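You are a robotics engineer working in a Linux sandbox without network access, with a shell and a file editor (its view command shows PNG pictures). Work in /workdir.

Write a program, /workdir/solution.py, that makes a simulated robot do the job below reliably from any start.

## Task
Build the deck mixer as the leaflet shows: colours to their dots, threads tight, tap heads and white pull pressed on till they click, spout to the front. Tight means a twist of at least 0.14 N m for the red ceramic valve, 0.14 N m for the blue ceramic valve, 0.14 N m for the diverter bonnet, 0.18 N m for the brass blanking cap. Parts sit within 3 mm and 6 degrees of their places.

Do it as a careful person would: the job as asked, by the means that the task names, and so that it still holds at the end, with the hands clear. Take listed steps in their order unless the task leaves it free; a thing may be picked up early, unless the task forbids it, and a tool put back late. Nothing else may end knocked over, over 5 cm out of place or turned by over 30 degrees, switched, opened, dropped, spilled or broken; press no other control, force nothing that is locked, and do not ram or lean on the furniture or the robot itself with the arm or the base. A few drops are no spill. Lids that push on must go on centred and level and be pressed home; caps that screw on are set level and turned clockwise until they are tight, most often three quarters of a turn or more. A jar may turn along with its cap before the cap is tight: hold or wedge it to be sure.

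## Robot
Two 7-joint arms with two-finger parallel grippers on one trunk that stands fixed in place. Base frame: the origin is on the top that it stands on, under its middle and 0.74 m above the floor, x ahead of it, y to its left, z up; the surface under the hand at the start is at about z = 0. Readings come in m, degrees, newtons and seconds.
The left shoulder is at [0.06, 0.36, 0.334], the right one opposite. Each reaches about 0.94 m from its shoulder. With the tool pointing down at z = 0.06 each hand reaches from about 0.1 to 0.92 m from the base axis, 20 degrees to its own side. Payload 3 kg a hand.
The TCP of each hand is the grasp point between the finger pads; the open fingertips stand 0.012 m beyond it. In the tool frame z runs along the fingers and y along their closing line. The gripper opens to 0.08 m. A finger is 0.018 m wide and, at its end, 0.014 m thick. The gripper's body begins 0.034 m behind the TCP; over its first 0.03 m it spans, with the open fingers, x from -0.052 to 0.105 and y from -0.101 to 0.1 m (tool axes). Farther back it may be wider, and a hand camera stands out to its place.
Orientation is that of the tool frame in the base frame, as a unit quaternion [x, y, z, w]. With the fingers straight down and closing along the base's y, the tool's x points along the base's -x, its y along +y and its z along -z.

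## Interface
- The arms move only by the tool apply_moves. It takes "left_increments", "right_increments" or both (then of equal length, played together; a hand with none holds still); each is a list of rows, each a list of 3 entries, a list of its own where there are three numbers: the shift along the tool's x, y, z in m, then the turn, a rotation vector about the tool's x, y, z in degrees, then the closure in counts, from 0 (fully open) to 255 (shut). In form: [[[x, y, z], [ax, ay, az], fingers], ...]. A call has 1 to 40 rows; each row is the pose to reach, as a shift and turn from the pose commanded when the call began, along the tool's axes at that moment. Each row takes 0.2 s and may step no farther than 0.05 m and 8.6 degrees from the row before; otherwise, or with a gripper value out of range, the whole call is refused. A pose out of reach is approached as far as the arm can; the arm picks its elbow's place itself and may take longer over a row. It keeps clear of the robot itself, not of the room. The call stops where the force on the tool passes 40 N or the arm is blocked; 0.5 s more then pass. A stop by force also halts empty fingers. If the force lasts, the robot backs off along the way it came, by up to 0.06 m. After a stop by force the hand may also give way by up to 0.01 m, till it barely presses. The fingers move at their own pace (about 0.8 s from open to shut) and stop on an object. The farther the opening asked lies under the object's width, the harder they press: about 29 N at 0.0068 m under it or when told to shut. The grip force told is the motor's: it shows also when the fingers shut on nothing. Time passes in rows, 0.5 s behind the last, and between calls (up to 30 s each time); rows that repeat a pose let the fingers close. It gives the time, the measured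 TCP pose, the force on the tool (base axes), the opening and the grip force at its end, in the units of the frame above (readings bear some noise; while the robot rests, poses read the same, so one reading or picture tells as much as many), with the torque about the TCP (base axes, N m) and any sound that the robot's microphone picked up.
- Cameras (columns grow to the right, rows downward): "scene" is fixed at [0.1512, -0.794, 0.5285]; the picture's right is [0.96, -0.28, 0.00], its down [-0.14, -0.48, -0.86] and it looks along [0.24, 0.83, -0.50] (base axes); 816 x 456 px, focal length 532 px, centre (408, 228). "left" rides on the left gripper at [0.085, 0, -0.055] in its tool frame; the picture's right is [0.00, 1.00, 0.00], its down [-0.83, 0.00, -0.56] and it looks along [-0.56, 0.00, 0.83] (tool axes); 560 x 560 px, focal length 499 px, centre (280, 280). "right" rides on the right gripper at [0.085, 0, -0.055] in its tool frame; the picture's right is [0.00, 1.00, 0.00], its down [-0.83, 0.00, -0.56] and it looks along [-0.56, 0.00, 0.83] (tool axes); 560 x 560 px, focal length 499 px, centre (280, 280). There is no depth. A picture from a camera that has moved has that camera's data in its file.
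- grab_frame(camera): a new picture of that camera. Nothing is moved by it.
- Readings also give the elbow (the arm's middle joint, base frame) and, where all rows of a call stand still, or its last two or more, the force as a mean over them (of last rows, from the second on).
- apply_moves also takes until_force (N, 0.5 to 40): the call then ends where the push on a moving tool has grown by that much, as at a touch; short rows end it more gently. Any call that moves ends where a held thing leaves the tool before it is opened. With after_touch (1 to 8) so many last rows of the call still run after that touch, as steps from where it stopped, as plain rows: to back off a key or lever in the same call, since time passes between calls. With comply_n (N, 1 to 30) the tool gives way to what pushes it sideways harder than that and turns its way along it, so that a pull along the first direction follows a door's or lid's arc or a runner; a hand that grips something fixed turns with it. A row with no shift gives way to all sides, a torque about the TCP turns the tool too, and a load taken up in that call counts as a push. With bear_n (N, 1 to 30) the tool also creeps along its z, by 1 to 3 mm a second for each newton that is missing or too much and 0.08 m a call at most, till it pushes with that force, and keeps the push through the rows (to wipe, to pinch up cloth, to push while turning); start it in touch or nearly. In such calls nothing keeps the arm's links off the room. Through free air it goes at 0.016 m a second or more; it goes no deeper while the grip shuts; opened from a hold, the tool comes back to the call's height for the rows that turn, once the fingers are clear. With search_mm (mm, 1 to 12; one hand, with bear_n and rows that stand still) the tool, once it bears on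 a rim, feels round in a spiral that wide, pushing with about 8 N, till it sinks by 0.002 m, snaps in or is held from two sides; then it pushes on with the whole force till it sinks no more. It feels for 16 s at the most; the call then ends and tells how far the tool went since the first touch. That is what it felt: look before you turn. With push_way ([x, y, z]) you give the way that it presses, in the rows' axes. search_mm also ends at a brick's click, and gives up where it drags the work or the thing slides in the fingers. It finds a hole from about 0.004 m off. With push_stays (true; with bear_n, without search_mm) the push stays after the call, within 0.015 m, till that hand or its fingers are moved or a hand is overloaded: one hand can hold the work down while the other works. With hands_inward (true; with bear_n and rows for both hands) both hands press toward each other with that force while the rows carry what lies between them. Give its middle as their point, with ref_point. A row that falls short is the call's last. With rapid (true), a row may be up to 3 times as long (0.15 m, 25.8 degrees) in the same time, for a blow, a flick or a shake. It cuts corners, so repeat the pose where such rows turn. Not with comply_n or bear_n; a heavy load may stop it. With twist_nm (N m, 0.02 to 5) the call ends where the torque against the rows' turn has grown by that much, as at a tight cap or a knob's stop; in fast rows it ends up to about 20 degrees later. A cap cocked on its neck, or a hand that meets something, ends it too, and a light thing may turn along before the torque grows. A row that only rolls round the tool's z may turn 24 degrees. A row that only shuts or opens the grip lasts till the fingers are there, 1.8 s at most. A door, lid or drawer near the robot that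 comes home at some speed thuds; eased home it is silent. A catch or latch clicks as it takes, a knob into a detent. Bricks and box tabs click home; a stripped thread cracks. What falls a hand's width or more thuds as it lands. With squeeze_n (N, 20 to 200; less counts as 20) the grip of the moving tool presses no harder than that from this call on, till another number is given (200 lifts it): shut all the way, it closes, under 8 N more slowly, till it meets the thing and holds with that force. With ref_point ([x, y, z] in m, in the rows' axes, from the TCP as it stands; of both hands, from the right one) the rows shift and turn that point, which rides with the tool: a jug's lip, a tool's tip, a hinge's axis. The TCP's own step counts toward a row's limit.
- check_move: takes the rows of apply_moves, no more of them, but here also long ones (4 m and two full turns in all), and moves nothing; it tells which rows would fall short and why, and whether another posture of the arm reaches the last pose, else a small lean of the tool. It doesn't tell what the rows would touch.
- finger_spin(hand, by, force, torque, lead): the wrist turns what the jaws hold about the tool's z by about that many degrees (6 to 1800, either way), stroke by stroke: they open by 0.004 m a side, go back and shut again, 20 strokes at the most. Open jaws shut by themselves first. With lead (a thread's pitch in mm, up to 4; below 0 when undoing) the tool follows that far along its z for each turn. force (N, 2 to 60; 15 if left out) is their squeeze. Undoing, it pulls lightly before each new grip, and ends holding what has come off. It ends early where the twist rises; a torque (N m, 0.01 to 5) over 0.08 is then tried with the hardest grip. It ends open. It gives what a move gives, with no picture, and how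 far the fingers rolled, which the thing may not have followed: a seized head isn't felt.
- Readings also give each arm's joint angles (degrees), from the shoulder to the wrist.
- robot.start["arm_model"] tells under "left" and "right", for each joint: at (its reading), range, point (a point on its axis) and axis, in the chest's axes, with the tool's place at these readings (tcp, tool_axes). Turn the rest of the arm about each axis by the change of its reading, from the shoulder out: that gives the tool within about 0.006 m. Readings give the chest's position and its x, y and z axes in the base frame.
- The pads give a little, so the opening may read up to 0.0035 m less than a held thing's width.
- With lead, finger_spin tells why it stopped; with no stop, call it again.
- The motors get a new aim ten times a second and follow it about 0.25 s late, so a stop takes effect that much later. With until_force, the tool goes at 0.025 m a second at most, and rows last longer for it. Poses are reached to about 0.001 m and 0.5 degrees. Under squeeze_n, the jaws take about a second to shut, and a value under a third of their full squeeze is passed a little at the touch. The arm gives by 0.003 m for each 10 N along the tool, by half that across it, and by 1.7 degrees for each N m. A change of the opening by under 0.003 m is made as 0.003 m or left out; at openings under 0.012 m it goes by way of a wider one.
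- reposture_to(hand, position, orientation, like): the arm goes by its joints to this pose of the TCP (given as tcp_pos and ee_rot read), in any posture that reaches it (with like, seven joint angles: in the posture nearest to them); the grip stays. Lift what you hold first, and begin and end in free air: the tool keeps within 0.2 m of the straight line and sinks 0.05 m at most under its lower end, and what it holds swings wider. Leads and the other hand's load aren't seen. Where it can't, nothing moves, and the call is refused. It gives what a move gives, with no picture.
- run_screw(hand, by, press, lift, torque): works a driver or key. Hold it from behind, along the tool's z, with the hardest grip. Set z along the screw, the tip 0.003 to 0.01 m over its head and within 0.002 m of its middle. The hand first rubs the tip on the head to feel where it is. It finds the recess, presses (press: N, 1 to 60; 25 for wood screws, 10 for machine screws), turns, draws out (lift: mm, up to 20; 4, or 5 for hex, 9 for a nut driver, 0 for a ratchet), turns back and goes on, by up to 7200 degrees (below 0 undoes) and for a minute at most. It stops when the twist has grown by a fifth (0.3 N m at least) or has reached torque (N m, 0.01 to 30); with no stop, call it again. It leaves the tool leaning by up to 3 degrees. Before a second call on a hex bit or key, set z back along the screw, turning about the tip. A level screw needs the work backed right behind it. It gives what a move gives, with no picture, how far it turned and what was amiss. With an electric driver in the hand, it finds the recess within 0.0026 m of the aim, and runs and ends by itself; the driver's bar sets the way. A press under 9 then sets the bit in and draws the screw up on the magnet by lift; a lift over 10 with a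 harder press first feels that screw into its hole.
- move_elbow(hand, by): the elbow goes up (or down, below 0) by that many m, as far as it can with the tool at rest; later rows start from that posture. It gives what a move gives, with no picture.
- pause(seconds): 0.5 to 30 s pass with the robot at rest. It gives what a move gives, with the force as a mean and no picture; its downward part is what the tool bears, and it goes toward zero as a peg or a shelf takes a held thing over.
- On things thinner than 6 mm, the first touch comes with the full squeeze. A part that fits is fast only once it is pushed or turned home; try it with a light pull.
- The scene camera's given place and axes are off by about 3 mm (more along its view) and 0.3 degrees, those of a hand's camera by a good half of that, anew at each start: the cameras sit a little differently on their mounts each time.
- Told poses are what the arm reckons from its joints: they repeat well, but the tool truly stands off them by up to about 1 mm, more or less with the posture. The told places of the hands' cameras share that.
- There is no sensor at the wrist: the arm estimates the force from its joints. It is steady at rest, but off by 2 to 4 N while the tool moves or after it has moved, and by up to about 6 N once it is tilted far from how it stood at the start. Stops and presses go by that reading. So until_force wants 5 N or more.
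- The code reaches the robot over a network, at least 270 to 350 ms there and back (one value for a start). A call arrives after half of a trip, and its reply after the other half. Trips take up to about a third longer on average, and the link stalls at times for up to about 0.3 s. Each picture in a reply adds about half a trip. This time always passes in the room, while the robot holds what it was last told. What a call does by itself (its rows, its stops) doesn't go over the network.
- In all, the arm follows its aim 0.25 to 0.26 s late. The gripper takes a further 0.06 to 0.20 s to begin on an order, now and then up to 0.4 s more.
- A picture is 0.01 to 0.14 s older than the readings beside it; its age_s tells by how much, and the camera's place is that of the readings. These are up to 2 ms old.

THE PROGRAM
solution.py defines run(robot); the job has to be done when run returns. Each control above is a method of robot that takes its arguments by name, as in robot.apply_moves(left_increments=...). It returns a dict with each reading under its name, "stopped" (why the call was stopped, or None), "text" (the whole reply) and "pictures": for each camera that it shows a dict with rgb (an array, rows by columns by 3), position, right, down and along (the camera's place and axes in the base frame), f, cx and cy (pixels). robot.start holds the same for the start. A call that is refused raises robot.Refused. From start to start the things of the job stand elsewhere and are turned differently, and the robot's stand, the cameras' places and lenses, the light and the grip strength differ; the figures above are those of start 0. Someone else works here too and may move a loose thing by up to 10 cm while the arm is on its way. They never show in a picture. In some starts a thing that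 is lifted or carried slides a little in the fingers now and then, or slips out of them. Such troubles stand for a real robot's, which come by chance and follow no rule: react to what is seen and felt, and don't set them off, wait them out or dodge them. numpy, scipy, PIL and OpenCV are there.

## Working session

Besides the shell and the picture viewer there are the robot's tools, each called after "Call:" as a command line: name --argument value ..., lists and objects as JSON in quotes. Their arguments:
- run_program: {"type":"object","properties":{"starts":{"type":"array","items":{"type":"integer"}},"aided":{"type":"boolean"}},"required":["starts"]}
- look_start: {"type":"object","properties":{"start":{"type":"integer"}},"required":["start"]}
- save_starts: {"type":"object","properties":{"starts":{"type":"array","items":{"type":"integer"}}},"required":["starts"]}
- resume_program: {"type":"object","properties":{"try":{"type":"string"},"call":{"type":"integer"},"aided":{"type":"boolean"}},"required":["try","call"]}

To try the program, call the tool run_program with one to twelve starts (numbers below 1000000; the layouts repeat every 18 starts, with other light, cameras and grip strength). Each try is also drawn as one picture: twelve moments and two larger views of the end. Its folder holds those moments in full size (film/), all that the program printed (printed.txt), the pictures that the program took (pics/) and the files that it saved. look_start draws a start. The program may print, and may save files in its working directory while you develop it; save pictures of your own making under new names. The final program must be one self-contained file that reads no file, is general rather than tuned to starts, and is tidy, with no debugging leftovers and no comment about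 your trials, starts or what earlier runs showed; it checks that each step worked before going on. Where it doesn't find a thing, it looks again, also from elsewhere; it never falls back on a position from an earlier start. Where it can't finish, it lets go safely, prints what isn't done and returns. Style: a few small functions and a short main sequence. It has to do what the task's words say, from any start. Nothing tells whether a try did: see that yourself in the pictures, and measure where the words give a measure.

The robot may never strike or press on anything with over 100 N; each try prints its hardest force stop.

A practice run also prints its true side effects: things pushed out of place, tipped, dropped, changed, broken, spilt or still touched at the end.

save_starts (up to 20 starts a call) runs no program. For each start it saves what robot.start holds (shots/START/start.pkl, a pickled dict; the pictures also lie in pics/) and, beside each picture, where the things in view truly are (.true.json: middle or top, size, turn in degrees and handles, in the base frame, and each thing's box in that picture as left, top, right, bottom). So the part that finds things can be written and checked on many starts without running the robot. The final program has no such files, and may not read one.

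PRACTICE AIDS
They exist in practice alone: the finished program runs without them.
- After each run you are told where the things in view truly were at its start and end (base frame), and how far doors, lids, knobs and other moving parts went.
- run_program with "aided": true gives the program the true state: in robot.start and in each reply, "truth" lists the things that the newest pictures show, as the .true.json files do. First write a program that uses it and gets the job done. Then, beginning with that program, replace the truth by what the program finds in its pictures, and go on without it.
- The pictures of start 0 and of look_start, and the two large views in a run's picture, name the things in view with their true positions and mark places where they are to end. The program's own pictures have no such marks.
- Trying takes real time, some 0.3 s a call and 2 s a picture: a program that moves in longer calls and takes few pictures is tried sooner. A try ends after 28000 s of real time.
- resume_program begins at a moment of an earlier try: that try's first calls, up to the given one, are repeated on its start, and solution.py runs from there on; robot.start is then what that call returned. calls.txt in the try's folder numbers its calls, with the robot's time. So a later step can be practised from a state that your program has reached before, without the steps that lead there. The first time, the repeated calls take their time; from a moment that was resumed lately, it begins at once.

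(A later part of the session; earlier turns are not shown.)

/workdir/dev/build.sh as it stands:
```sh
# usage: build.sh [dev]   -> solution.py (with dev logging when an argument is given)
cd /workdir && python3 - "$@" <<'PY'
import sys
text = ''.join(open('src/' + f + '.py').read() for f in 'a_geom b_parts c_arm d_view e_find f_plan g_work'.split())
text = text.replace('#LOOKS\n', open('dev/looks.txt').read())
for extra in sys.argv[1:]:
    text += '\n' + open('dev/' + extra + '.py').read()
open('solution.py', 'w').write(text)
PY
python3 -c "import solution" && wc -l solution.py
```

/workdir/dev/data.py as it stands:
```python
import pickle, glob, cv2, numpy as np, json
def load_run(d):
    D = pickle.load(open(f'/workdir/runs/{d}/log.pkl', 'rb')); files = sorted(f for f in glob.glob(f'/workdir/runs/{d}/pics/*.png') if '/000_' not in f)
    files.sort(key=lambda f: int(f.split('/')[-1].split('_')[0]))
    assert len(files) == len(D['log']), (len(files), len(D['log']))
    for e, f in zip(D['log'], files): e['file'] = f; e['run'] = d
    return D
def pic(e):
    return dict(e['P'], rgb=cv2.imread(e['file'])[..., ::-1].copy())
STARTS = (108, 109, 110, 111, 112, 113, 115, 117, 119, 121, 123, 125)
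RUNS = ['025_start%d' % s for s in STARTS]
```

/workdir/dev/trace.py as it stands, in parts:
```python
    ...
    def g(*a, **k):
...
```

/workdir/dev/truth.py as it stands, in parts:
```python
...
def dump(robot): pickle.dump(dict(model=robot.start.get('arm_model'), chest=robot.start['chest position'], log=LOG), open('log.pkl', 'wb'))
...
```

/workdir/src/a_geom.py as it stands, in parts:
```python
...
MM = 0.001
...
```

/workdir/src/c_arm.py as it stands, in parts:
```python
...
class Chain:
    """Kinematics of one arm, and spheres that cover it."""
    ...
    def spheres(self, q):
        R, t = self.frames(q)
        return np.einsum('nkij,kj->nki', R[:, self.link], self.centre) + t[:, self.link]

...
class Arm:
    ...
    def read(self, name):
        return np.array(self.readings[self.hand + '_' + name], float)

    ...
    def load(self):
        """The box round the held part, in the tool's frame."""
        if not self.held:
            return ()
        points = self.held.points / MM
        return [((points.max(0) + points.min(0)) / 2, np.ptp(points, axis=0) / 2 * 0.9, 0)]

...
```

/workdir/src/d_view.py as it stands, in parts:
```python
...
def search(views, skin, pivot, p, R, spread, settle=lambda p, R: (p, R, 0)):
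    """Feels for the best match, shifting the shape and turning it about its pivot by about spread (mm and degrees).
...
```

```bash
cd /workdir; sh dev/build.sh trace; rm dev/p2.py
cat > dev/s1.py <<'EOF'
exec(open('/workdir/dev/v1n.py').read())
import pickle, re, collections
rows = []
for d in sorted(glob.glob('/workdir/runs/033*')):
    P = pickle.load(open(d + '/probe.pkl', 'rb')); C = {h: Chain(P['model'][h], np.array(P['chest'])) for h in ('left', 'right')}
    for o in P['out']:
        m = re.search(r'\(row \d+: ([^;]*);', o['text']); o['why'] = m.group(1) if m else ('STOP' if o['stopped'] else 'none')
        o['C'], o['O'] = C[o['hand']], C['right' if o['hand'] == 'left' else 'left']; rows.append(o)
print(collections.Counter((o['what'], o['why']) for o in rows))
pickle.dump([{k: v for k, v in o.items() if k not in 'CO'} for o in rows], open('/workdir/dev/probe033.pkl', 'wb'))
for what in ('centre',):
  for o in rows:
    if o['what'] != what or 'meet' not in o['why'] or o['stopped']: continue
    c = o['C']; S = c.spheres(o['q'])[0]; mv = c.link >= 2
    ax = np.where(mv, np.hypot(S[:, 0], S[:, 1]) - c.radius, 9); k = ax.argmin()
    O = o['O'].spheres(o['other'])[0]; d = np.linalg.norm(S[:, None] - O, axis=2) - c.radius[:, None] - c.radius; i, j = np.unravel_index(d.argmin(), d.shape)
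    far = c.link >= 4; near_ = c.link <= 1
    e = np.where(far[:, None] & near_, np.linalg.norm(S[:, None] - S, axis=2) - c.radius[:, None] - c.radius, 9); a, b = np.unravel_index(e.argmin(), e.shape)
    print(o['hand'][0], o['why'][19:], (o['p'] / MM).round(), 'axis', k, round(ax[k] / MM), (S[k] / MM).round(), '| other', i, j, round(d[i, j] / MM), '| own', a, b, round(e[a, b] / MM))
EOF
python3 dev/s1.py | cut -c1-400 | head -120
```

```text
1844 solution.py
Counter({('centre', "the arm would meet the robot's body"): 127, ('other', "the arm would meet the robot's body"): 75, ('other', 'the arm would meet the other arm'): 59, ('centre', 'STOP'): 16, ('own', 'joint 4 at its end (1 is at the shoulder)'): 14, ('own', "the arm would meet the robot's body"): 11, ('other', 'STOP'): 8, ('centre', 'none'): 7, ('centre', 'joint 4 at its end (1 is at the shoulde
l the robot's body [ 94. -49.  91.] axis 25 7 [ 47.  12. 148.] | other 17 2 130 | own 14 8 188
l the robot's body [ 74. -93.  91.] axis 19 -1 [ 44.  20. 295.] | other 27 2 124 | own 15 0 113
l the robot's body [102. 110. 140.] axis 19 -20 [ 10. -28. 307.] | other 19 2 159 | own 14 8 120
l the robot's body [ 21.  66. 140.] axis 21 -10 [ 31. -10. 196.] | other 22 2 185 | own 18 0 126
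l the robot's body [112.  66. 140.] axis 17 -2 [ -0.  58. 346.] | other 27 2 213 | own 18 0 62
l the robot's body [ 74. -71. 140.] axis 26 -10 [  9. -31. 256.] | other 27 2 97 | own 16 0 68
l the robot's body [96. -7. 50.] axis 17 -27 [ 33.  -7. 277.] | other 17 2 171 | own 18 0 154
l the robot's body [  22. -100.  141.] axis 27 -7 [ 17.   5. 181.] | other 28 2 122 | own 14 8 125
l the robot's body [  4.  60. 141.] axis 25 -14 [ 27.  -7. 206.] | other 26 2 193 | own 18 0 67
l the robot's body [ 43. 105. 140.] axis 25 -3 [ 25.  30. 197.] | other 26 2 215 | own 18 0 110
r the robot's body [126.   4.  90.] axis 17 -34 [ 26.   6. 303.] | other 17 0 168 | own 27 5 157
r the robot's body [-6. 89. 90.] axis 17 -24 [ 32. -17. 297.] | other 22 0 95 | own 15 2 128
r the robot's body [ 93.   0. 140.] axis 26 -27 [  2. -14. 244.] | other 19 0 112 | own 15 2 119
r the robot's body [163.   4.  50.] axis 17 -5 [ 36. -42. 243.] | other 19 0 155 | own 14 8 143
r the robot's body [50. 90. 50.] axis 17 -14 [ 40. -21. 257.] | other 21 5 75 | own 14 8 139
r the robot's body [222. 234.  55.] axis 11 98 [142. -75. 480.] | other 21 5 12 | own 14 9 221
r the robot's body [ 84. 148.  50.] axis 14 -29 [ 23.   4. 416.] | other 25 5 24 | own 14 9 186
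r the robot's body [37. 64. 48.] axis 17 -17 [ 43.  -3. 274.] | other 19 0 84 | own 14 8 148
r the robot's body [135.  12.  90.] axis 27 5 [ 30.   4. 130.] | other 26 0 148 | own 14 8 98
r the robot's body [146. -11.  50.] axis 22 6 [ 41.  24. 135.] | other 21 6 194 | own 16 2 74
r the robot's body [ 61. 131.  30.] axis 17 -8 [ 49.  18. 236.] | other 25 5 36 | own 14 8 158
r the other arm [ 92. 150.  90.] axis 14 69 [109.  52. 462.] | other 21 5 15 | own 14 9 210
r the robot's body [134. 240. 140.] axis 14 143 [188.  53. 476.] | other 30 5 11 | own 14 9 212
r the robot's body [111.  78.  51.] axis 25 22 [ 61.  20. 108.] | other 17 0 111 | own 14 9 203
r the robot's body [ 48. -70.  50.] axis 17 12 [ -8. -72. 279.] | other 21 6 238 | own 18 2 66
r the robot's body [55. 24. 91.] axis 19 10 [ 55.  23. 326.] | other 26 0 153 | own 14 8 124
r the other arm [214. 214. 140.] axis 14 47 [ 93.  33. 467.] | other 19 0 5 | own 14 9 194
r the robot's body [ 60. 146.  28.] axis 22 13 [ 41.  37. 112.] | other 29 6 85 | own 14 9 208
l the robot's body [ 87. -20.  31.] axis 22 14 [ 44.  35. 151.] | other 25 6 164 | own 14 8 123
l the robot's body [152. 192.  30.] axis 16 46 [  6.  88. 244.] | other 17 2 279 | own 27 5 15
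l the robot's body [96.  0. 30.] axis 26 17 [ 41. -42. 151.] | other 25 6 190 | own 14 8 104
l the robot's body [ -7. 114.  90.] axis 19 21 [-36.  61. 317.] | other 19 2 256 | own 14 7 72
l the robot's body [  15. -143.   29.] axis 17 -4 [ 44. -34. 236.] | other 25 5 32 | own 14 8 161
l the robot's body [37. 31. 90.] axis 19 -3 [ 37.  30. 325.] | other 22 2 206 | own 18 0 74
l the robot's body [100. -30. 140.] axis 17 -9 [ 18.  48. 347.] | other 22 2 106 | own 14 8 134
l the robot's body [ 43. 113.  90.] axis 26 3 [ 22.  40. 206.] | other 26 2 255 | own 18 0 44
l the robot's body [ 173. -161.   30.] axis 16 98 [127. -59. 297.] | other 27 6 10 | own 14 9 181
l the robot's body [119.  33.  90.] axis 26 -8 [ 34.   0. 194.] | other 26 2 222 | own 16 0 25
l the robot's body [125. -40.  30.] axis 17 -10 [ 46.  19. 244.] | other 25 6 190 | own 14 8 158
l the robot's body [ 64. -77.  50.] axis 19 -5 [ 39. -21. 277.] | other 27 5 113 | own 14 8 120
l the robot's body [91. 67. 89.] axis 25 3 [ 43.  13. 152.] | other 19 2 206 | own 18 0 89
l the robot's body [184. 102.  89.] axis 17 47 [ 27. 104. 265.] | other 17 2 283 | own 19 0 15
l the robot's body [132.  46.  50.] axis 17 1 [ 20.  58. 257.] | other 27 5 213 | own 18 0 117
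l the robot's body [151. 164. 140.] axis 16 -8 [ -3.  34. 311.] | other 17 2 200 | own 18 0 89
l the robot's body [ 173. -184.   90.] axis 14 0 [ 52.  -2. 423.] | other 21 5 17 | own 14 9 181
l the robot's body [ 159. -188.   50.] axis 14 103 [148. -45. 419.] | other 21 5 14 | own 14 9 201
l the robot's body [  24. -128.  141.] axis 19 5 [ 53. -15. 344.] | other 27 2 70 | own 14 8 116
l the robot's body [-0. 98. 31.] axis 27 22 [44. 16. 97.] | other 27 6 264 | own 16 0 31
l the robot's body [  9. 134.  30.] axis 25 25 [23. 63. 94.] | other 16 2 269 | own 21 6 36
r the robot's body [124. -52.  31.] axis 26 26 [ 66. -13. 151.] | other 25 6 243 | own 14 7 79
r the robot's body [126. -70.  50.] axis 17 7 [ 13. -65. 258.] | other 27 6 234 | own 18 2 94
r the robot's body [176. 235.  51.] axis 15 112 [134.  66. 345.] | other 21 5 11 | own 14 9 191
r the robot's body [ 46. -36.  91.] axis 27 -7 [ 18.   1. 194.] | other 17 0 203 | own 18 2 123
r the robot's body [ 47.  69. 140.] axis 19 -23 [ 23.  14. 368.] | other 28 0 147 | own 16 2 84
r the robot's body [96. 26. 30.] axis 17 5 [ 24. -60. 237.] | other 21 6 158 | own 14 8 134
r the robot's body [ 72. -20.  29.] axis 17 0 [ 26. -54. 258.] | other 25 6 179 | own 18 2 136
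r the robot's body [ 32. 110.  29.] axis 17 -11 [ 49.  -2. 237.] | other 27 6 63 | own 14 8 147
r the robot's body [ -8. 140. 140.] axis 17 -23 [ 21.  31. 347.] | other 20 0 56 | own 14 8 156
r the robot's body [ 69. 162.  30.] axis 17 -5 [ 52.  19. 216.] | other 21 6 39 | own 14 8 157
r the other arm [ 25.  30. 140.] axis 27 -4 [ 16.  14. 251.] | other 19 0 17 | own 14 9 198
r the robot's body [82. 24. 30.] axis 28 17 [43. 14. 92.] | other 21 6 140 | own 14 8 119
r the robot's body [ 61. -59.  50.] axis 28 19 [ 39. -25. 113.] | other 19 0 243 | own 16 2 63
r the robot's body [-6. 93. 90.] axis 17 -23 [ 34. -13. 297.] | other 22 0 99 | own 15 2 130
r the robot's body [ 38. -94.  31.] axis 25 14 [ 49. -26.  96.] | other 25 6 256 | own 21 6 74
l the robot's body [ 83. -22.  30.] axis 17 -1 [ 52.  29. 257.] | other 19 2 136 | own 14 8 142
l the robot's body [ -20. -115.  139.] axis 17 -15 [  7.  45. 311.] | other 27 2 82 | own 15 0 114
l the robot's body [ 17.  87. 140.] axis 26 -14 [ 25.  11. 256.] | other 26 2 212 | own 18 0 79
l the robot's body [63. 44. 50.] axis 27 36 [ 54.  28. 161.] | other 30 6 275 | own 19 3 78
l the robot's body [ 195. -275.   94.] axis 16 164 [ 174. -111.  326.] | other 25 5 9 | own 14 9 193
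l the robot's body [113.  37.  90.] axis 15 0 [ 37. -10. 398.] | other 19 2 83 | own 14 9 180
l the robot's body [63. 98. 90.] axis 21 4 [ 20.  42. 154.] | other 22 2 255 | own 18 0 34
l the robot's body [ 17.  29. 141.] axis 28 1 [ 15.  25. 214.] | other 25 2 252 | own 18 0 59
l the robot's body [  17. -100.   89.] axis 17 -23 [ 36.   9. 297.] | other 19 2 84 | own 14 8 139
l the robot's body [   4. -117.  140.] axis 17 -34 [ 25.  -7. 347.] | other 22 2 51 | own 14 8 146
l the robot's body [82. -4. 50.] axis 21 19 [ 32. -52. 115.] | other 19 2 182 | own 14 8 121
l the robot's body [ 145. -140.  140.] axis 17 -23 [ 37.  -4. 299.] | other 26 2 45 | own 14 8 144
l the robot's body [133.  46. 141.] axis 20 -13 [ 28. -24. 268.] | other 19 2 144 | own 14 8 118
l the robot's body [53. 55. 90.] axis 21 -10 [ 30. -11. 155.] | other 22 2 205 | own 17 0 85
r the robot's body [ 55. -68.  31.] axis 28 21 [ 23. -44.  93.] | other 21 6 244 | own 18 3 109
r the robot's body [202. -25.  50.] axis 19 -4 [ 35. -29. 216.] | other 22 5 197 | own 14 8 94
r the other arm [100. 173. 140.] axis 15 -8 [ 21.  22. 437.] | other 22 0 10 | own 14 9 186
r the robot's body [ 82. -52.  89.] axis 22 -11 [ 31.   4. 205.] | other 22 0 213 | own 16 2 34
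r the robot's body [  67. -101.   50.] axis 26 20 [ 53. -33. 170.] | other 26 0 260 | own 16 2 10
r the robot's body [119.  30.  30.] axis 17 -10 [ 31. -39. 238.] | other 22 5 119 | own 14 8 132
r the robot's body [60. 54. 51.] axis 17 -18 [ 42.   3. 280.] | other 19 0 80 | own 14 8 151
r the robot's body [80. 36. 50.] axis 15 1 [ 29.  27. 381.] | other 19 0 63 | own 14 9 185
r the other arm [157. 228. 140.] axis 16 97 [116.  75. 386.] | other 27 4 4 | own 14 9 186
r the robot's body [ 94. -15.  51.] axis 17 -13 [ 39. -27. 279.] | other 26 5 179 | own 14 8 150
r the robot's body [130. -63.  91.] axis 22 -5 [ 36.  -8. 176.] | other 22 0 237 | own 18 2 68
r the robot's body [130.  25.  30.] axis 17 8 [ 45. -50. 236.] | other 19 0 174 | own 14 8 138
r the robot's body [230. 306. 114.] axis 11 162 [ 200. -101.  483.] | other 25 5 20 | own 14 9 213
r the robot's body [156. -22.  51.] axis 15 -35 [ -2.  -3. 356.] | other 17 0 174 | own 18 2 136
r the robot's body [108.  40.  50.] axis 17 -6 [ 35. -41. 258.] | other 19 0 117 | own 14 8 132
r the robot's body [56. 40. 50.] axis 17 8 [ 18. -66. 257.] | other 19 0 146 | own 14 8 124
r the robot's body [  54. -102.  139.] axis 21 -3 [ 22. -32. 195.] | other 19 0 201 | own 18 2 126
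r the robot's body [ 98.  17. 140.] axis 26 -8 [ 33.  -8. 260.] | other 20 0 167 | own 14 8 127
r the other arm [171. 235. 140.] axis 16 154 [149. 127. 390.] | other 26 0 -14 | own 14 9 196
l the robot's body [122. -99.  90.] axis 14 -35 [ -1.  17. 450.] | other 27 5 82 | own 14 8 189
l the robot's body [133.  22.  50.] axis 26 22 [ 63.  11. 170.] | other 27 5 196 | own 16 0 51
l the robot's body [ 46. -61.  29.] axis 27 36 [ 30. -53. 141.] | other 17 2 74 | own 14 9 207
l the robot's body [  25. -133.   30.] axis 17 1 [ 55. -25. 237.] | other 19 2 65 | own 14 8 157
l the robot's body [65. 36. 90.] axis 17 3 [ 62.  11. 324.] | other 22 2 176 | own 18 0 154
l the robot's body [ 117. -102.   31.] axis 14 -43 [  7.  -5. 401.] | other 27 6 85 | own 14 9 192
l the robot's body [106.  -1.  30.] axis 19 -1 [ 46.  14. 257.] | other 25 6 167 | own 14 8 98
l the robot's body [59. 18. 90.] axis 27 -8 [ 17.  -2. 193.] | other 21 5 211 | own 18 0 59
l the robot's body [ 44.  10. 140.] axis 30 4 [ 19.  28. 149.] | other 25 2 234 | own 18 0 54
l the robot's body [166.  63. 140.] axis 26 62 [ 91.  50. 256.] | other 26 2 249 | own 16 2 6
l the robot's body [102. -27. 139.] axis 25 -8 [ 33.  -6. 201.] | other 27 2 138 | own 16 0 49
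l the robot's body [ 220. -309.  102.] axis 15 184 [ 195. -107.  359.] | other 27 5 17 | own 14 9 201
l the robot's body [ 67. -67.  90.] axis 17 -15 [ 26.  37. 297.] | other 19 2 114 | own 14 8 133
l the robot's body [ 58. 103.  50.] axis 27 14 [ 37.  14. 117.] | other 27 6 266 | own 18 0 64
l the robot's body [81. 38. 49.] axis 22 8 [ 45. -22. 169.] | other 21 6 213 | own 16 0 80
l the robot's body [31. 58. 31.] axis 27 22 [ 20.  43. 143.] | other 17 2 282 | own 19 5 63
l the robot's body [127. -42.  30.] axis 25 29 [71. 10. 87.] | other 17 2 169 | own 14 9 194
l the robot's body [ 132. -117.   30.] axis 17 -6 [ 52. -16. 228.] | other 26 5 46 | own 14 8 156
l the robot's body [139.  -4.  30.] axis 13 12 [ 61.  40. 467.] | other 17 2 132 | own 27 6 151
l the robot's body [101.  95.  50.] axis 17 17 [ 59.  49. 277.] | other 19 2 200 | own 14 8 137
l the robot's body [78. 31. 51.] axis 27 28 [ 53.  -8. 154.] | other 17 2 202 | own 26 5 119
l the robot's body [125. -92.  50.] axis 14 -50 [  2.   1. 417.] | other 27 5 83 | own 14 9 193
```

```bash
cd /workdir; cat > dev/s1.py <<'EOF'
exec(open('/workdir/dev/v1n.py').read())
import pickle, re, collections
from scipy.optimize import least_squares
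P = pickle.load(open('/workdir/runs/033_start142/probe.pkl', 'rb')); C = {h: Chain(P['model'][h], np.array(P['chest'])) for h in ('left', 'right')}
rows = [o for o in pickle.load(open('/workdir/dev/probe033.pkl', 'rb')) if 'meet' in o['why'] and not o['stopped']]
c = C['left']; rad, link = c.radius, c.link
for o in rows:
    S = o['S'] = C[o['hand']].spheres(o['q'])[0]; O = C['right' if o['hand'] == 'left' else 'left'].spheres(o['other'])[0]
    d = np.linalg.norm(S[:, None] - O, axis=2) - rad[:, None] - rad; o['o'] = (d.min(), *np.unravel_index(d.argmin(), d.shape))
    e = np.where((link >= 4)[:, None] & (link <= 1), np.linalg.norm(S[:, None] - S, axis=2) - rad[:, None] - rad, 9); o['s'] = (e.min(), *np.unravel_index(e.argmin(), e.shape))
cen = [o for o in rows if o['o'][0] > 0.045 and o['s'][0] > 0.045]
S = np.array([o['S'] for o in cen])
def gaps(x):
    x0, x1, h, r = x
    a, b = np.array([x0, 0, 0.0]), np.array([x1, 0, h]); t = np.clip((S - a) @ (b - a) / ((b - a) @ (b - a)), 0, 1)
    return np.where(link >= 2, np.linalg.norm(S - a - t[..., None] * (b - a), axis=2) - rad - r, 9)
for init in ([0, 0, 0.3, 0.0], [-0.05, -0.05, 0.3, 0.04], [0, -0.05, 0.25, 0.04]):
    f = least_squares(lambda x: gaps(x).min(1), init, loss='soft_l1', f_scale=0.005); g = gaps(f.x)
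    print((f.x / MM).round(), len(cen), np.percentile(g.min(1), [0, 5, 25, 50, 75, 95, 100]) / MM)
for k in sorted(set(g.argmin(1))):
    m = g.argmin(1) == k; print(k, m.sum(), [(round(a / MM), round(z / MM)) for a, z in sorted(zip(g.min(1)[m], S[m, k, 2]))])
print('--- other arm / own')
pairs = collections.defaultdict(list)
for o in rows:
    S = o['S'][None]; gc = gaps(f.x).min()
    if gc > 0.02:
        key = ('other', *o['o'][1:]) if o['o'][0] < o['s'][0] else ('own', *o['s'][1:])
        pairs[key[0], int(key[1]), int(key[2])].append(round(min(o['o'][0], o['s'][0]) / MM))
for k in sorted(pairs): print(k, sorted(pairs[k]))
EOF
python3 dev/s1.py | cut -c1-420
```

```text
[   29. -5622. 22556.    15.] 101 [-20.45  -7.76  -3.82  -0.69   4.42  10.57  25.01]
[  29. -542. 2278.   15.] 101 [-20.45  -7.76  -3.82  -0.69   4.42  10.57  25.01]
[ 29. -58. 345.  15.] 101 [-20.47  -7.78  -3.83  -0.7    4.58  10.47  24.89]
15 1 [(5, 357)]
16 2 [(-1, 311), (7, 351)]
17 24 [(-5, 311), (-4, 303), (-3, 277), (-3, 276), (-3, 238), (2, 236), (2, 251), (3, 243), (3, 297), (3, 244), (4, 222), (4, 256), (4, 279), (5, 228), (5, 297), (5, 257), (5, 237), (5, 258), (6, 346), (6, 258), (6, 347), (6, 274), (8, 280), (8, 347)]
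19 6 [(-3, 308), (-2, 317), (-1, 307), (0, 367), (1, 216), (1, 255)]
21 9 [(-16, 155), (-8, 114), (-6, 196), (-6, 96), (-5, 196), (-3, 155), (-2, 136), (3, 94), (4, 115)]
22 3 [(-7, 176), (-6, 135), (-4, 112)]
23 1 [(-2, 155)]
25 18 [(-9, 204), (-8, 206), (-7, 96), (-4, 152), (-3, 201), (-3, 197), (-3, 205), (-2, 96), (-2, 148), (0, 115), (4, 106), (4, 96), (4, 108), (5, 93), (6, 87), (6, 115), (8, 95), (9, 96)]
26 7 [(-20, 244), (-14, 135), (-7, 210), (-4, 245), (-4, 256), (-2, 195), (0, 166)]
27 15 [(-7, 130), (-6, 181), (-6, 156), (-5, 181), (-4, 193), (-4, 229), (-3, 194), (-3, 206), (-2, 117), (-1, 117), (-1, 116), (0, 157), (1, 139), (8, 96), (10, 143)]
28 6 [(-5, 164), (-4, 92), (2, 80), (2, 113), (2, 100), (4, 93)]
29 5 [(13, 36), (14, 39), (17, 58), (20, 59), (25, 57)]
30 4 [(-6, 149), (-4, 147), (-1, 149), (8, 99)]
--- other arm / own
('other', 15, 0) [9]
('other', 16, 0) [3, 3, 7, 10]
('other', 17, 0) [-4, -2, -1, 0, 0, 1, 2, 2, 2, 4, 5, 5, 5, 6, 6, 7, 11, 17, 17, 19, 22]
('other', 17, 2) [0, 3, 4, 5, 9, 9, 13]
('other', 17, 3) [-12, -11, -6, -4]
('other', 19, 0) [2, 4, 4, 4, 5, 5, 8, 9, 9, 15]
('other', 19, 1) [5]
('other', 19, 2) [3, 5, 8, 9]
('other', 19, 3) [-15, -4, 6]
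('other', 20, 0) [5, 8]
('other', 20, 2) [6, 8]
('other', 21, 4) [2]
('other', 21, 5) [7, 11, 11, 11, 12, 12, 12, 13, 13, 14, 14, 15, 16, 17, 17, 17, 17, 17, 19, 19]
('other', 21, 6) [9, 14, 18]
('other', 22, 0) [-15, -10, -8, -4, 0, 10]
('other', 22, 3) [-19, -8, 2, 2, 5]
('other', 22, 4) [7]
('other', 22, 5) [18]
('other', 25, 4) [-2, 6]
('other', 25, 5) [9, 13, 14, 14, 16, 17, 18, 19, 20, 20, 21]
('other', 25, 6) [7]
('other', 26, 0) [-14, -13, -10]
('other', 26, 3) [-1, 4]
('other', 26, 4) [13, 14]
('other', 26, 5) [2, 11, 13]
('other', 27, 4) [-1, 0, 4]
('other', 27, 5) [13, 13, 13, 16, 17, 17, 17, 18, 19, 19, 19, 20]
('other', 27, 6) [10]
('other', 28, 4) [11]
('other', 28, 5) [10, 10, 10, 15]
('other', 29, 5) [14, 16, 17, 19]
('other', 29, 6) [15]
('other', 30, 5) [11]
('other', 30, 6) [13]
('own', 16, 0) [-6, 3]
('own', 16, 2) [-3, 6]
('own', 17, 0) [35]
('own', 17, 2) [21]
('own', 17, 3) [13]
('own', 18, 0) [31]
('own', 19, 0) [15]
('own', 19, 3) [78]
('own', 21, 5) [13, 16]
('own', 25, 5) [11]
('own', 27, 5) [15, 16]
```

```bash
cd /workdir; for s in 145 148; do echo == $s; n=$(grep -n "passed its limit" runs/032_start$s/trace.txt | head -1 | cut -d: -f1); sed -n "$((n-22)),$((n+8))p" runs/032_start$s/trace.txt | grep -vE "^\s+met |colour_share" | cut -c1-250; done
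```

```text
== 145
            pic 17 t112 [('black seat seal', [347.0, 146.0, 71.0], [0.066, 0.076], 179.0, 0), ('chrome mixer body', [323.0, -82.0, 34.0], [0.006, 0.061], -90.0, 0)]
        check_grip right t112
          in_fingers -> <black seat seal foot [-0.8 -0.  17.5] mid [-0.8 -0.  12.5] tilt 179.8 hd 0> cpu 0.1
      take -> right cpu 1.1
    fetch -> right cpu 1.7
    insert right black seat seal@(0, 100) t112
      reach -> <c0 right p [305.5  18.3  69.5] yaw 0 lean 0> [ 53.   6.   4. 147.  -0.  28.  57.] cpu 0.2
          pic 18 t119 [('black seat seal', [306.0, 18.0, 118.0], [0.113, 0.123], 104.0, 0), ('chrome mixer body', [323.0, -82.0, 34.0], [0.006, 0.061], -90.0, 0)]
      check_grip right t119
        in_fingers -> <black seat seal foot [-1.2 -0.  17.2] mid [-1.2 -0.  12.2] tilt 179.8 hd 0> cpu 0.1
      check_body right t119
            pic 19 t119 [('black seat seal', [306.0, 18.0, 118.0], [0.113, 0.123], 104.0, 0), ('chrome mixer body', [323.0, -82.0, 34.0], [0.006, 0.061], -90.0, 0)]
        relocate_body -> True body [307.3434 -82.1987   0.7369] yaw 0.42 met 0.79 cpu 0.3
          t125 r apply {'until_force': 12} [304.9  17.   74.9] yaw 0.3 F [-1.5  0.4  0.2] Tz -0.02 w 0.0205 g 32.0  
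          t128 r apply {'until_force': 8} [305.6  18.6  64.6] yaw -0.2 F [-0.5  0.5 -0.5] Tz -0.09 w 0.0201 g 31.9 stopped in row 7 (right hand): the force on the tool passed its limit at 40 N (the readings are from after the 
    !! insert TROUBLE stopped in row 7 (right hand): the force on the tool passed its limit at 40 N (the readings are from after the stop); the commanded pose is now the measured one
  !! place TROUBLE stopped in row 7 (right hand): the force on the tool passed its limit at 40 N (the readings are from after the stop); the commanded pose is now the measured one
  free_hands t128
    put_down right {'left': 1, 'right': 1} t131
      reach -> <c9 right p [408.8  30.   28.2] yaw -0 lean 0> [ 47.  20.   2. 133.  -1.  27.  49.] cpu 12.4
          t154 r apply {'until_force': 6} [408.9  30.5  22.7] yaw -0.2 F [-2.4 -3.   0.3] Tz -0.07 w 0.0201 g 31.7 stopped in row 10 (right hand): the force on the tool changed by as much as was asked; the commanded pose now  
  take_stock black seat seal@(0, 100) t158
    reach -> <c0 right p [306.6  17.8  70.2] yaw -0 lean 0> [ 58.   6.  -2. 147.   1.  27.  56.] cpu 0.2
== 148
          pic 208 t2613 [('blue tap head', [248.0, -143.0, 96.0], [0.083, 0.109], 58.0, 1), ('chrome mixer body', [266.0, -43.0, 34.0], [0.006, 0.061], -91.0, 0)]
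      on_site 1 views blue tap head@(0, -100) t2613
        relocate_body -> True body [248.4371 -42.9121   1.138 ] yaw -0.42 met 0.67 cpu 0.5
      on_site -> <blue tap head foot [ -0.  -99.9  82.4] mid [   0.1 -100.    95.9] tilt 0.6 hd -6> cpu 0.9
    inspect -> <blue tap head foot [ -0.  -99.9  82.4] mid [   0.1 -100.    95.9] tilt 0.6 hd -6> cpu 0.9
  drive_home blue tap head@(0, -100) t2613
    press blue tap head@(0, -100) t2613
      reach -> <c0 left p [ 247.7 -142.9  128.5] yaw -0 lean 0> [ 72.  10.  -2. 129.   1.  41.  69.] cpu 0.3
      check_body left t2620
            pic 209 t2620 [('blue tap head', [248.0, -143.0, 96.0], [0.083, 0.109], 58.0, 1), ('chrome mixer body', [266.0, -43.0, 34.0], [0.006, 0.061], -91.0, 0)]
        relocate_body -> True body [248.87   -42.8684   0.7599] yaw -0.38 met 0.66 cpu 0.8
            t2625 l apply {'until_force': 10} [ 248.5 -142.7  129.7] yaw 0.2 F [-0.6  0.6  0. ] Tz 0.16 w 0.0 g 29.4  
            t2627 l apply {'until_force': 10} [ 247.7 -143.6  125.9] yaw 0.2 F [-0.4  0.   0.9] Tz 0.18 w 0.0 g 29.9  
      close_in -> 0.0009 cpu 0.0
          t2629 l apply {'until_force': 7} [ 248.3 -142.9  121.2] yaw -0.1 F [-2.2 -0.1 -0.1] Tz 0.02 w 0.0 g 28.8 stopped in row 6 (left hand): the force on the tool changed by as much as was asked; the commanded pose now li 
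          t2631 l apply {'bear_n': 12} [ 248.4 -143.2  120.9] yaw -0.1 F [-3.9  4.4 11. ] Tz 0.01 w 0.0 g 29.3  
          t2634 l apply {'bear_n': 18} [ 248.4 -143.6  120.3] yaw -0.1 F [-4.7  6.8 17.8] Tz 0.01 w 0.0 g 30.1  
          t2635 l apply {'bear_n': 24} [ 248.1 -143.3  116.6] yaw -0.1 F [-1.2  1.1  1.7] Tz 0.1 w 0.0014 g 0.9 stopped in row 3 (left hand): the force on the tool passed its limit at 40 N (the readings are from after the  heard: snap
    press -> left cpu 1.1
    inspect left blue tap head@(0, -100) t2637
          pic 210 t2637 [('blue tap head', [248.0, -143.0, 91.0], [0.078, 0.104], 58.0, 0), ('chrome mixer body', [266.0, -44.0, 34.0], [0.006, 0.061], -91.0, 0)]
      on_site 1 views blue tap head@(0, -100) t2637
        relocate_body -> True body [248.6737 -43.0821   0.969 ] yaw -0.46 met 0.65 cpu 0.6
```

```bash
cd /workdir; for s in 149 150 168 157; do echo == $s; n=$(grep -n "check_grip TROUBLE" runs/032_start$s/trace.txt | head -1 | cut -d: -f1); sed -n "$((n-24)),$((n+9))p" runs/032_start$s/trace.txt | grep -vE "colour_share|REFUSED|^    !!|^  !!" | sed "s/, ('chrome mixer body.*//" | cut -c1-200; done
```

```text
== 149
carry_out -> True cpu 3.5
carry_out 2 red ceramic valve@(0, 100) t180
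  place red ceramic valve@(0, 100) t180
    fetch red ceramic valve@(0, 100) t180
      fitting_costs -> {'left': 54.2578, 'right': 1.0} cpu 0.9
      take <red ceramic valve foot [ 272.2 -397.2   14.5] mid [ 251.2 -389.4   14.3] tilt 90.4 hd 160> {'left': 54.2578, 'right': 1.0} t180
        reach -> <c684 right p [ 252.6 -389.9   15.9] yaw -32 lean 48> [-17.  15.  -2. 152.  12.  60.   3.] cpu 4.1
            pic 26 t202 [('red ceramic valve', [252.0, -389.0, 13.0], [0.0, 0.027], -111.0, 90)
            pic 27 t204 [('red ceramic valve', [252.0, -389.0, 13.0], [0.0, 0.027], -111.0, 90)
          met 0.66
          met 0.65
          met 0.65
        seen_closely -> <red ceramic valve foot [ 272.1 -397.2   13.6] mid [ 251.2 -389.1   13.7] tilt 90.0 hd 159> cpu 0.4
              t211 r apply {'until_force': 10} [ 254.7 -391.4   18.4] yaw -33.4 F [-0.1 -1.7  3.7] Tz -0.06 w 0.0462 g 0.1  
              t212 r apply {'until_force': 10} [ 252.7 -389.6   15.7] yaw -32.9 F [-1.  -1.3  2. ] Tz -0.07 w 0.0462 g 0.1  
        close_in -> 0.0002 cpu 0.0
            t214 r apply {'squeeze_n': 30} [ 252.7 -389.7   15.7] yaw -32.9 F [-1.1 -1.6  2.2] Tz -0.06 w 0.031 g 25.2  
            pic 28 t216 [('red ceramic valve', [288.0, -414.0, 54.0], [0.041, 0.068], -114.0, 90)
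        check_grip right t216
            met 0.25
            met 0.31
            met 0.25
            met 0.25
          in_fingers -> None cpu 0.1
        !! check_grip TROUBLE the red ceramic valve is not in the fingers as it should be
      !! take TROUBLE the red ceramic valve is not in the fingers as it should be
  free_hands t216
    put_down right {'left': 1, 'right': 1} t220
      reach -> None cpu 0.0
      reach -> <c453 right p [380.  193.7  27. ] yaw -90 lean 39> [ 52.  32.   8. 118. 103.  16.  48.] cpu 16.7
          t254 r apply {'until_force': 6} [380.  194.   20.8] yaw -89.8 F [-0.4 -1.9  1.7] Tz 0.07 w 0.0308 g 25.2 stopped in row 10 (right hand): the force on the tool changed by as much as was asked
  take_stock red ceramic valve@(0, 100) t258
== 150
  place blue ceramic valve@(0, -100) t513
    fetch blue ceramic valve@(0, -100) t513
      fitting_costs -> {'left': 1.0, 'right': 24.4765} cpu 1.1
      take <blue ceramic valve foot [194.1 374.8  20.4] mid [178.  359.1  20. ] tilt 91.2 hd -136> {'left': 1.0, 'right': 24.4765} t513
        reach -> None cpu 9.2
        reach -> <c818 left p [188.9 369.7  21.9] yaw 14 lean 48> [  3.   9. -12. 162.   6.  57.  -1.] cpu 38.5
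            pic 39 t560 [('blue ceramic valve', [178.0, 359.0, 19.0], [0.006, 0.033], -45.0, 90)
            pic 40 t563 [('blue ceramic valve', [178.0, 359.0, 19.0], [0.006, 0.033], -45.0, 90)
            pic 41 t567 [('blue ceramic valve', [178.0, 359.0, 19.0], [0.006, 0.033], -45.0, 90)
          met 0.69
          met 0.69
          met 0.24
        seen_closely -> <blue ceramic valve foot [193.6 374.9  20.1] mid [177.6 359.   19.9] tilt 90.5 hd -135> cpu 0.6
              t573 l apply {'until_force': 10} [192.1 370.6  24.5] yaw 14.8 F [ 1.7 -0.6  0.2] Tz 0.09 w 0.053 g 0.0  
              t575 l apply {'until_force': 10} [188.8 370.2  22.8] yaw 14.8 F [ 2.  -0.2  0.3] Tz 0.13 w 0.053 g 0.1  
        close_in -> 0.0011 cpu 0.0
            t577 l apply {'squeeze_n': 30} [188.8 370.2  22.7] yaw 14.9 F [1.5 0.2 0.2] Tz 0.13 w 0.0323 g 24.9  
            pic 42 t579 [('blue ceramic valve', [219.0, 373.0, 59.0], [0.045, 0.072], -42.0, 90)
        check_grip left t579
            met 0.20
            met 0.21
            met 0.22
            met 0.22
          in_fingers -> None cpu 0.1
        !! check_grip TROUBLE the blue ceramic valve is not in the fingers as it should be
      !! take TROUBLE the blue ceramic valve is not in the fingers as it should be
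  free_hands t579
    put_down left {'left': 1, 'right': 1} t581
      reach -> None cpu 0.0
      reach -> <c471 left p [386.8 296.8  28. ] yaw 60 lean 48> [-10.  19.  -0. 142.  40.  62.  16.] cpu 21.3
          t614 l apply {'until_force': 6} [387.4 297.   22.8] yaw 60.1 F [ 1.7 -0.1  0.8] Tz -0.02 w 0.0323 g 25.3 stopped in row 11 (left hand): the force on the tool changed by as much as was asked;
  take_stock blue ceramic valve@(0, -100) t620
== 168
       cameras [array([ 1.2506, -1.938 ,  1.9928]), array([ 0.6233, -0.6933,  0.6602])]
  place blue ceramic valve@(0, -100) t765
    fetch blue ceramic valve@(0, -100) t765
      fitting_costs -> {'left': 1.0, 'right': 43.8475} cpu 1.2
      take <blue ceramic valve foot [193.7 373.9  20.6] mid [177.5 358.3  20.1] tilt 91.3 hd -136> {'left': 1.0, 'right': 43.8475} t765
        reach -> None cpu 9.6
        reach -> <c818 left p [188.4 368.8  21.9] yaw 14 lean 48> [-19.   9.   8. 163.   2.  56.   2.] cpu 39.4
            pic 58 t809 [('blue ceramic valve', [177.0, 359.0, 19.0], [0.006, 0.033], -45.0, 90)
            pic 59 t811 [('blue ceramic valve', [177.0, 359.0, 19.0], [0.006, 0.033], -45.0, 90)
            pic 60 t816 [('blue ceramic valve', [177.0, 359.0, 19.0], [0.006, 0.033], -45.0, 90)
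          met 0.67
          met 0.67
        seen_closely -> <blue ceramic valve foot [193.9 374.3  20.7] mid [178.  358.4  20.6] tilt 90.1 hd -135> cpu 0.5
              t822 l apply {'until_force': 10} [192.2 370.   25.3] yaw 15.5 F [-0.7  0.3 -0.3] Tz 0.12 w 0.0531 g 0.0  
              t824 l apply {'until_force': 10} [189.9 369.9  23.3] yaw 15.5 F [-0.7  0.6 -0.3] Tz 0.16 w 0.0531 g 0.2  
        close_in -> 0.0017 cpu 0.0
            t826 l apply {'squeeze_n': 30} [190.  369.9  23.3] yaw 15.7 F [-0.6  0.9 -0.2] Tz 0.16 w 0.032 g 26.6  
            pic 61 t828 [('blue ceramic valve', [218.0, 371.0, 59.0], [0.045, 0.073], -42.0, 90)
        check_grip left t828
            met 0.24
            met 0.25
            met 0.24
            met 0.25
          in_fingers -> None cpu 0.1
        !! check_grip TROUBLE the blue ceramic valve is not in the fingers as it should be
      !! take TROUBLE the blue ceramic valve is not in the fingers as it should be
  free_hands t828
    put_down left {'left': 1, 'right': 1} t830
      reach -> None cpu 0.0
      reach -> <c464 left p [387.3 297.7  27.9] yaw 60 lean 48> [-12.  19.   1. 142.  39.  62.  17.] cpu 20.4
          t863 l apply {'until_force': 6} [388.  297.8  23.5] yaw 59.7 F [-0.1 -2.6  1.8] Tz 0.23 w 0.032 g 27.0 stopped in row 10 (left hand): the force on the tool changed by as much as was asked; t
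  take_stock blue ceramic valve@(0, -100) t869
== 157
    fetch diverter bonnet@(42, 36) t883
      fitting_costs -> {'left': 1.0, 'right': 108.3844} cpu 0.7
      take <diverter bonnet foot [475.9 161.9   4. ] mid [476.7 163.8  11.8] tilt 14.5 hd 69> {'left': 1.0, 'right': 108.3844} t883
        reach -> <c329 right p [476.4 163.1  20.8] yaw 75 lean 12> [ 52.  48.   2.  83.  -6.  61. -18.] cpu 0.6
            pic 62 t904 [('diverter bonnet', [476.0, 163.0, 12.0], [0.0, 0.023], 167.0, 13)
            pic 63 t906 [('diverter bonnet', [476.0, 163.0, 12.0], [0.0, 0.023], 167.0, 13)
            pic 64 t910 [('diverter bonnet', [476.0, 163.0, 12.0], [0.0, 0.023], 167.0, 13)
          met 0.54
          met 0.53
          met 0.32
          met 0.23
          met 0.21
        seen_closely -> <diverter bonnet foot [476.8 161.3   4.1] mid [477.2 163.1  12. ] tilt 13.3 hd 78> cpu 0.9
              t917 r apply {'until_force': 10} [476.5 163.   24.7] yaw 75.1 F [0.9 1.2 2. ] Tz 0.12 w 0.0489 g 0.1  
              t918 r apply {'until_force': 10} [477.6 163.3  21.4] yaw 75.1 F [1.5 0.3 1. ] Tz 0.07 w 0.0489 g 0.2  
        close_in -> 0.0011 cpu 0.0
            t921 r apply {'squeeze_n': 30} [477.5 163.4  21.4] yaw 75.1 F [1.5 0.3 1.1] Tz 0.08 w 0.0 g 27.0  
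            pic 65 t923 [('diverter bonnet', [530.0, 193.0, 8.0], [0.0, 0.016], -142.0, 0)
        check_grip right t923
            met 0.00
            met 0.00
            met 0.13
            met 0.13
          in_fingers -> None cpu 0.1
        !! check_grip TROUBLE the diverter bonnet is not in the fingers as it should be
      !! take TROUBLE the diverter bonnet is not in the fingers as it should be
  free_hands t923
  take_stock diverter bonnet@(42, 36) t929
    reach -> <c0 left p [ 342.  -158.2   70.6] yaw -0 lean 0> [ 64.  24.  -3. 119.   2.  38.  60.] cpu 0.8
    inspect left diverter bonnet@(42, 36) t947
          pic 66 t947 [('diverter piston', [342.0, -158.0, 57.0], [0.036, 0.079], -170.0, 0)
      on_site 1 views diverter bonnet@(42, 36) t947
```

```bash
cd /workdir; s=168; n=$(grep -n "take TROUBLE no arm" runs/032_start$s/trace.txt | head -1 | cut -d: -f1); sed -n "$((n-40)),$((n+1))p" runs/032_start$s/trace.txt | grep -vE "colour_share|^    !!|^  !!|^\s+met" | sed "s/, ('chrome mixer body.*//" | cut -c1-220; grep -n "take <blue ceramic" -A3 runs/032_start168/trace.txt | grep -E "take <|reach" | cut -c1-200; grep -n "take <blue ceramic" -A3 runs/032_start150/trace.txt | grep -E "take <|reach" | cut -c1-200
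```

```text
          t494 r apply {'squeeze_n': 23.8} [249.8 155.1  67. ] yaw 84.2 F [-1.6 -0.6  1.2] Tz 0.06 w 0.0266 g 21.6  
          t499 r apply {'twist_nm': 0.3} [250.5 154.5  66.4] yaw -36.0 F [ 1.8 -1.5  1.6] Tz 0.04 w 0.0266 g 21.4  
          t505 r apply {'squeeze_n': 23.8} [249.9 154.9  67.1] yaw 84.1 F [-1.8 -0.6  1.8] Tz 0.17 w 0.0266 g 24.0  
          t509 r apply {'twist_nm': 0.3} [250.1 154.6  66.6] yaw -35.6 F [-2.6 -2.2  1. ] Tz 0.13 w 0.0266 g 23.7  
          t515 r apply {'squeeze_n': 23.8} [249.9 155.   66.8] yaw 84.2 F [-1.2 -0.7  0.6] Tz -0.06 w 0.0266 g 24.5  
          t521 r apply {'twist_nm': 0.3} [250.1 154.6  66.3] yaw -35.6 F [-1.9 -0.6  0.8] Tz 0.18 w 0.0266 g 23.8 stopped in row 16 (right hand): the torque grew by the amount asked; the commanded pose is now the measure
      twist_borne -> 0.078 cpu 0.0
          t541 r apply {'squeeze_n': 23.8} [249.9 154.7  66.4] yaw 84.1 F [-0.8 -0.2  1.8] Tz -0.08 w 0.0278 g 22.8  
          t544 r apply {'twist_nm': 0.3} [249.7 154.7  66.1] yaw 31.4 F [-0.9 -0.7  1.5] Tz 0.22 w 0.0266 g 20.0 stopped in row 8 (right hand): the torque grew by the amount asked; the commanded pose is now the measured 
      twist_borne -> 0.104 cpu 0.0
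          t562 r apply {'squeeze_n': 23.8} [249.8 154.7  65.9] yaw 31.2 F [-0.6 -1.6  1. ] Tz -0.03 w 0.0278 g 23.0  
          t567 r apply {'twist_nm': 0.3} [249.5 155.   65.5] yaw -36.3 F [-0.5 -0.7  1.3] Tz 0.08 w 0.0266 g 23.6  
          t574 r apply {'squeeze_n': 23.8} [250.  154.7  65.9] yaw 83.5 F [-2.1 -0.5  1.6] Tz 0.14 w 0.0266 g 24.2  
          t579 r apply {'twist_nm': 0.3} [249.6 154.8  65.6] yaw -35.9 F [-1.6  0.8  1.3] Tz 0.0 w 0.0266 g 23.2  
          t586 r apply {'squeeze_n': 23.8} [249.8 154.3  66. ] yaw 83.8 F [-1.  -1.6  1.7] Tz -0.06 w 0.0266 g 24.0  
          t591 r apply {'twist_nm': 0.3} [249.5 154.8  65.6] yaw -18.6 F [-1.3 -0.6  1.2] Tz -0.06 w 0.0266 g 23.8 stopped in row 15 (right hand): the torque grew by the amount asked; the commanded pose is now the measur
      twist_borne -> 0.196 cpu 0.0
          t611 r apply {'squeeze_n': 23.8} [249.9 154.7  66.5] yaw 40.9 F [ 0.6 -1.5  1.6] Tz 0.1 w 0.0275 g 22.4  
          t613 r apply {'twist_nm': 0.3} [249.7 154.6  66.5] yaw 28.0 F [-0.2 -0.4  0.6] Tz 0.19 w 0.0269 g 20.6 stopped in row 4 (right hand): the torque grew by the amount asked; the commanded pose is now the measured 
      twist_borne -> 0.526 cpu 0.0
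    screw -> right cpu 4.9
    inspect right red ceramic valve@(0, 100) t632
          pic 38 t632 [('red ceramic valve', [250.0, 155.0, 69.0], [0.046, 0.091], -150.0, 0)
      on_site 1 views red ceramic valve@(0, 100) t632
        relocate_body -> True body [249.8137  54.7999   0.6142] yaw 0.06 met 0.73 cpu 0.2
      on_site -> <red ceramic valve foot [  0.1 100.5  45.1] mid [  0.  100.7  67.6] tilt 0.5 hd 107> cpu 0.5
    inspect -> <red ceramic valve foot [  0.1 100.5  45.1] mid [  0.  100.7  67.6] tilt 0.5 hd 107> cpu 0.5
carry_out -> True cpu 19.1
carry_out 3 blue ceramic valve@(0, -100) t632
  place blue ceramic valve@(0, -100) t632
    fetch blue ceramic valve@(0, -100) t632
      fitting_costs -> {'left': 1.0, 'right': 26.302} cpu 1.2
      take <blue ceramic valve foot [193.  374.   19.7] mid [177.1 358.1  20. ] tilt 89.3 hd -135> {'left': 1.0, 'right': 26.302} t632
        reach -> None cpu 10.5
        reach -> None cpu 34.3
      !! take TROUBLE no arm has a clear way to the blue ceramic valve
335:      take <blue ceramic valve foot [193.  374.   19.7] mid [177.1 358.1  20. ] tilt 89.3 hd -135> {'left': 1.0, 'right': 26.302} t632
336-        reach -> None cpu 10.5
337-        reach -> None cpu 34.3
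420:      take <blue ceramic valve foot [193.7 373.9  20.6] mid [177.5 358.3  20.1] tilt 91.3 hd -136> {'left': 1.0, 'right': 43.8475} t765
421-        reach -> None cpu 9.6
422-        reach -> <c818 left p [188.4 368.8  21.9] yaw 14 lean 48> [-19.   9.   8. 163.   2.  56.   2.] cpu 39.4
520:      take <blue ceramic valve foot [383.9 304.8  19.5] mid [385.6 282.4  20.2] tilt 88.4 hd -86> {'left': 1.0, 'right': 44.8584} t956
521-        reach -> <c362 right p [385.5 283.9  22. ] yaw 94 lean 30> [ 56.  41.   9. 105.  50.  13. -80.] cpu 0.3
542:      take <blue ceramic valve foot [ 303.3 -358.5    0. ] mid [ 303.3 -358.5   22.5] tilt 0.0 hd 0> {'left': 1.0, 'right': 44.8584} t1047
543-        reach -> <c1 left p [ 303.3 -358.5   35. ] yaw -60 lean 0> [ 53.  59.  28.  68. -28.  60.  24.] cpu 1.1
311:      take <blue ceramic valve foot [194.1 374.8  20.4] mid [178.  359.1  20. ] tilt 91.2 hd -136> {'left': 1.0, 'right': 24.4765} t513
312-        reach -> None cpu 9.2
313-        reach -> <c818 left p [188.9 369.7  21.9] yaw 14 lean 48> [  3.   9. -12. 162.   6.  57.  -1.] cpu 38.5
409:      take <blue ceramic valve foot [384.6 305.3  21. ] mid [385.5 282.8  20.6] tilt 90.8 hd -88> {'left': 1.0, 'right': 37.4054} t703
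410-        reach -> <c377 right p [385.4 284.3  22. ] yaw 92 lean 30> [ 58.  41.   6. 105.  54.  13. -81.] cpu 0.3
431:      take <blue ceramic valve foot [ 364.6 -358.7    0. ] mid [ 364.6 -358.7   22.5] tilt 0.0 hd 0> {'left': 1.0, 'right': 37.4054} t791
432-        reach -> <c1 left p [ 364.6 -358.7   35. ] yaw -120 lean 0> [ 67.  61.   1.  58.  -0.  61. -53.] cpu 0.7
```

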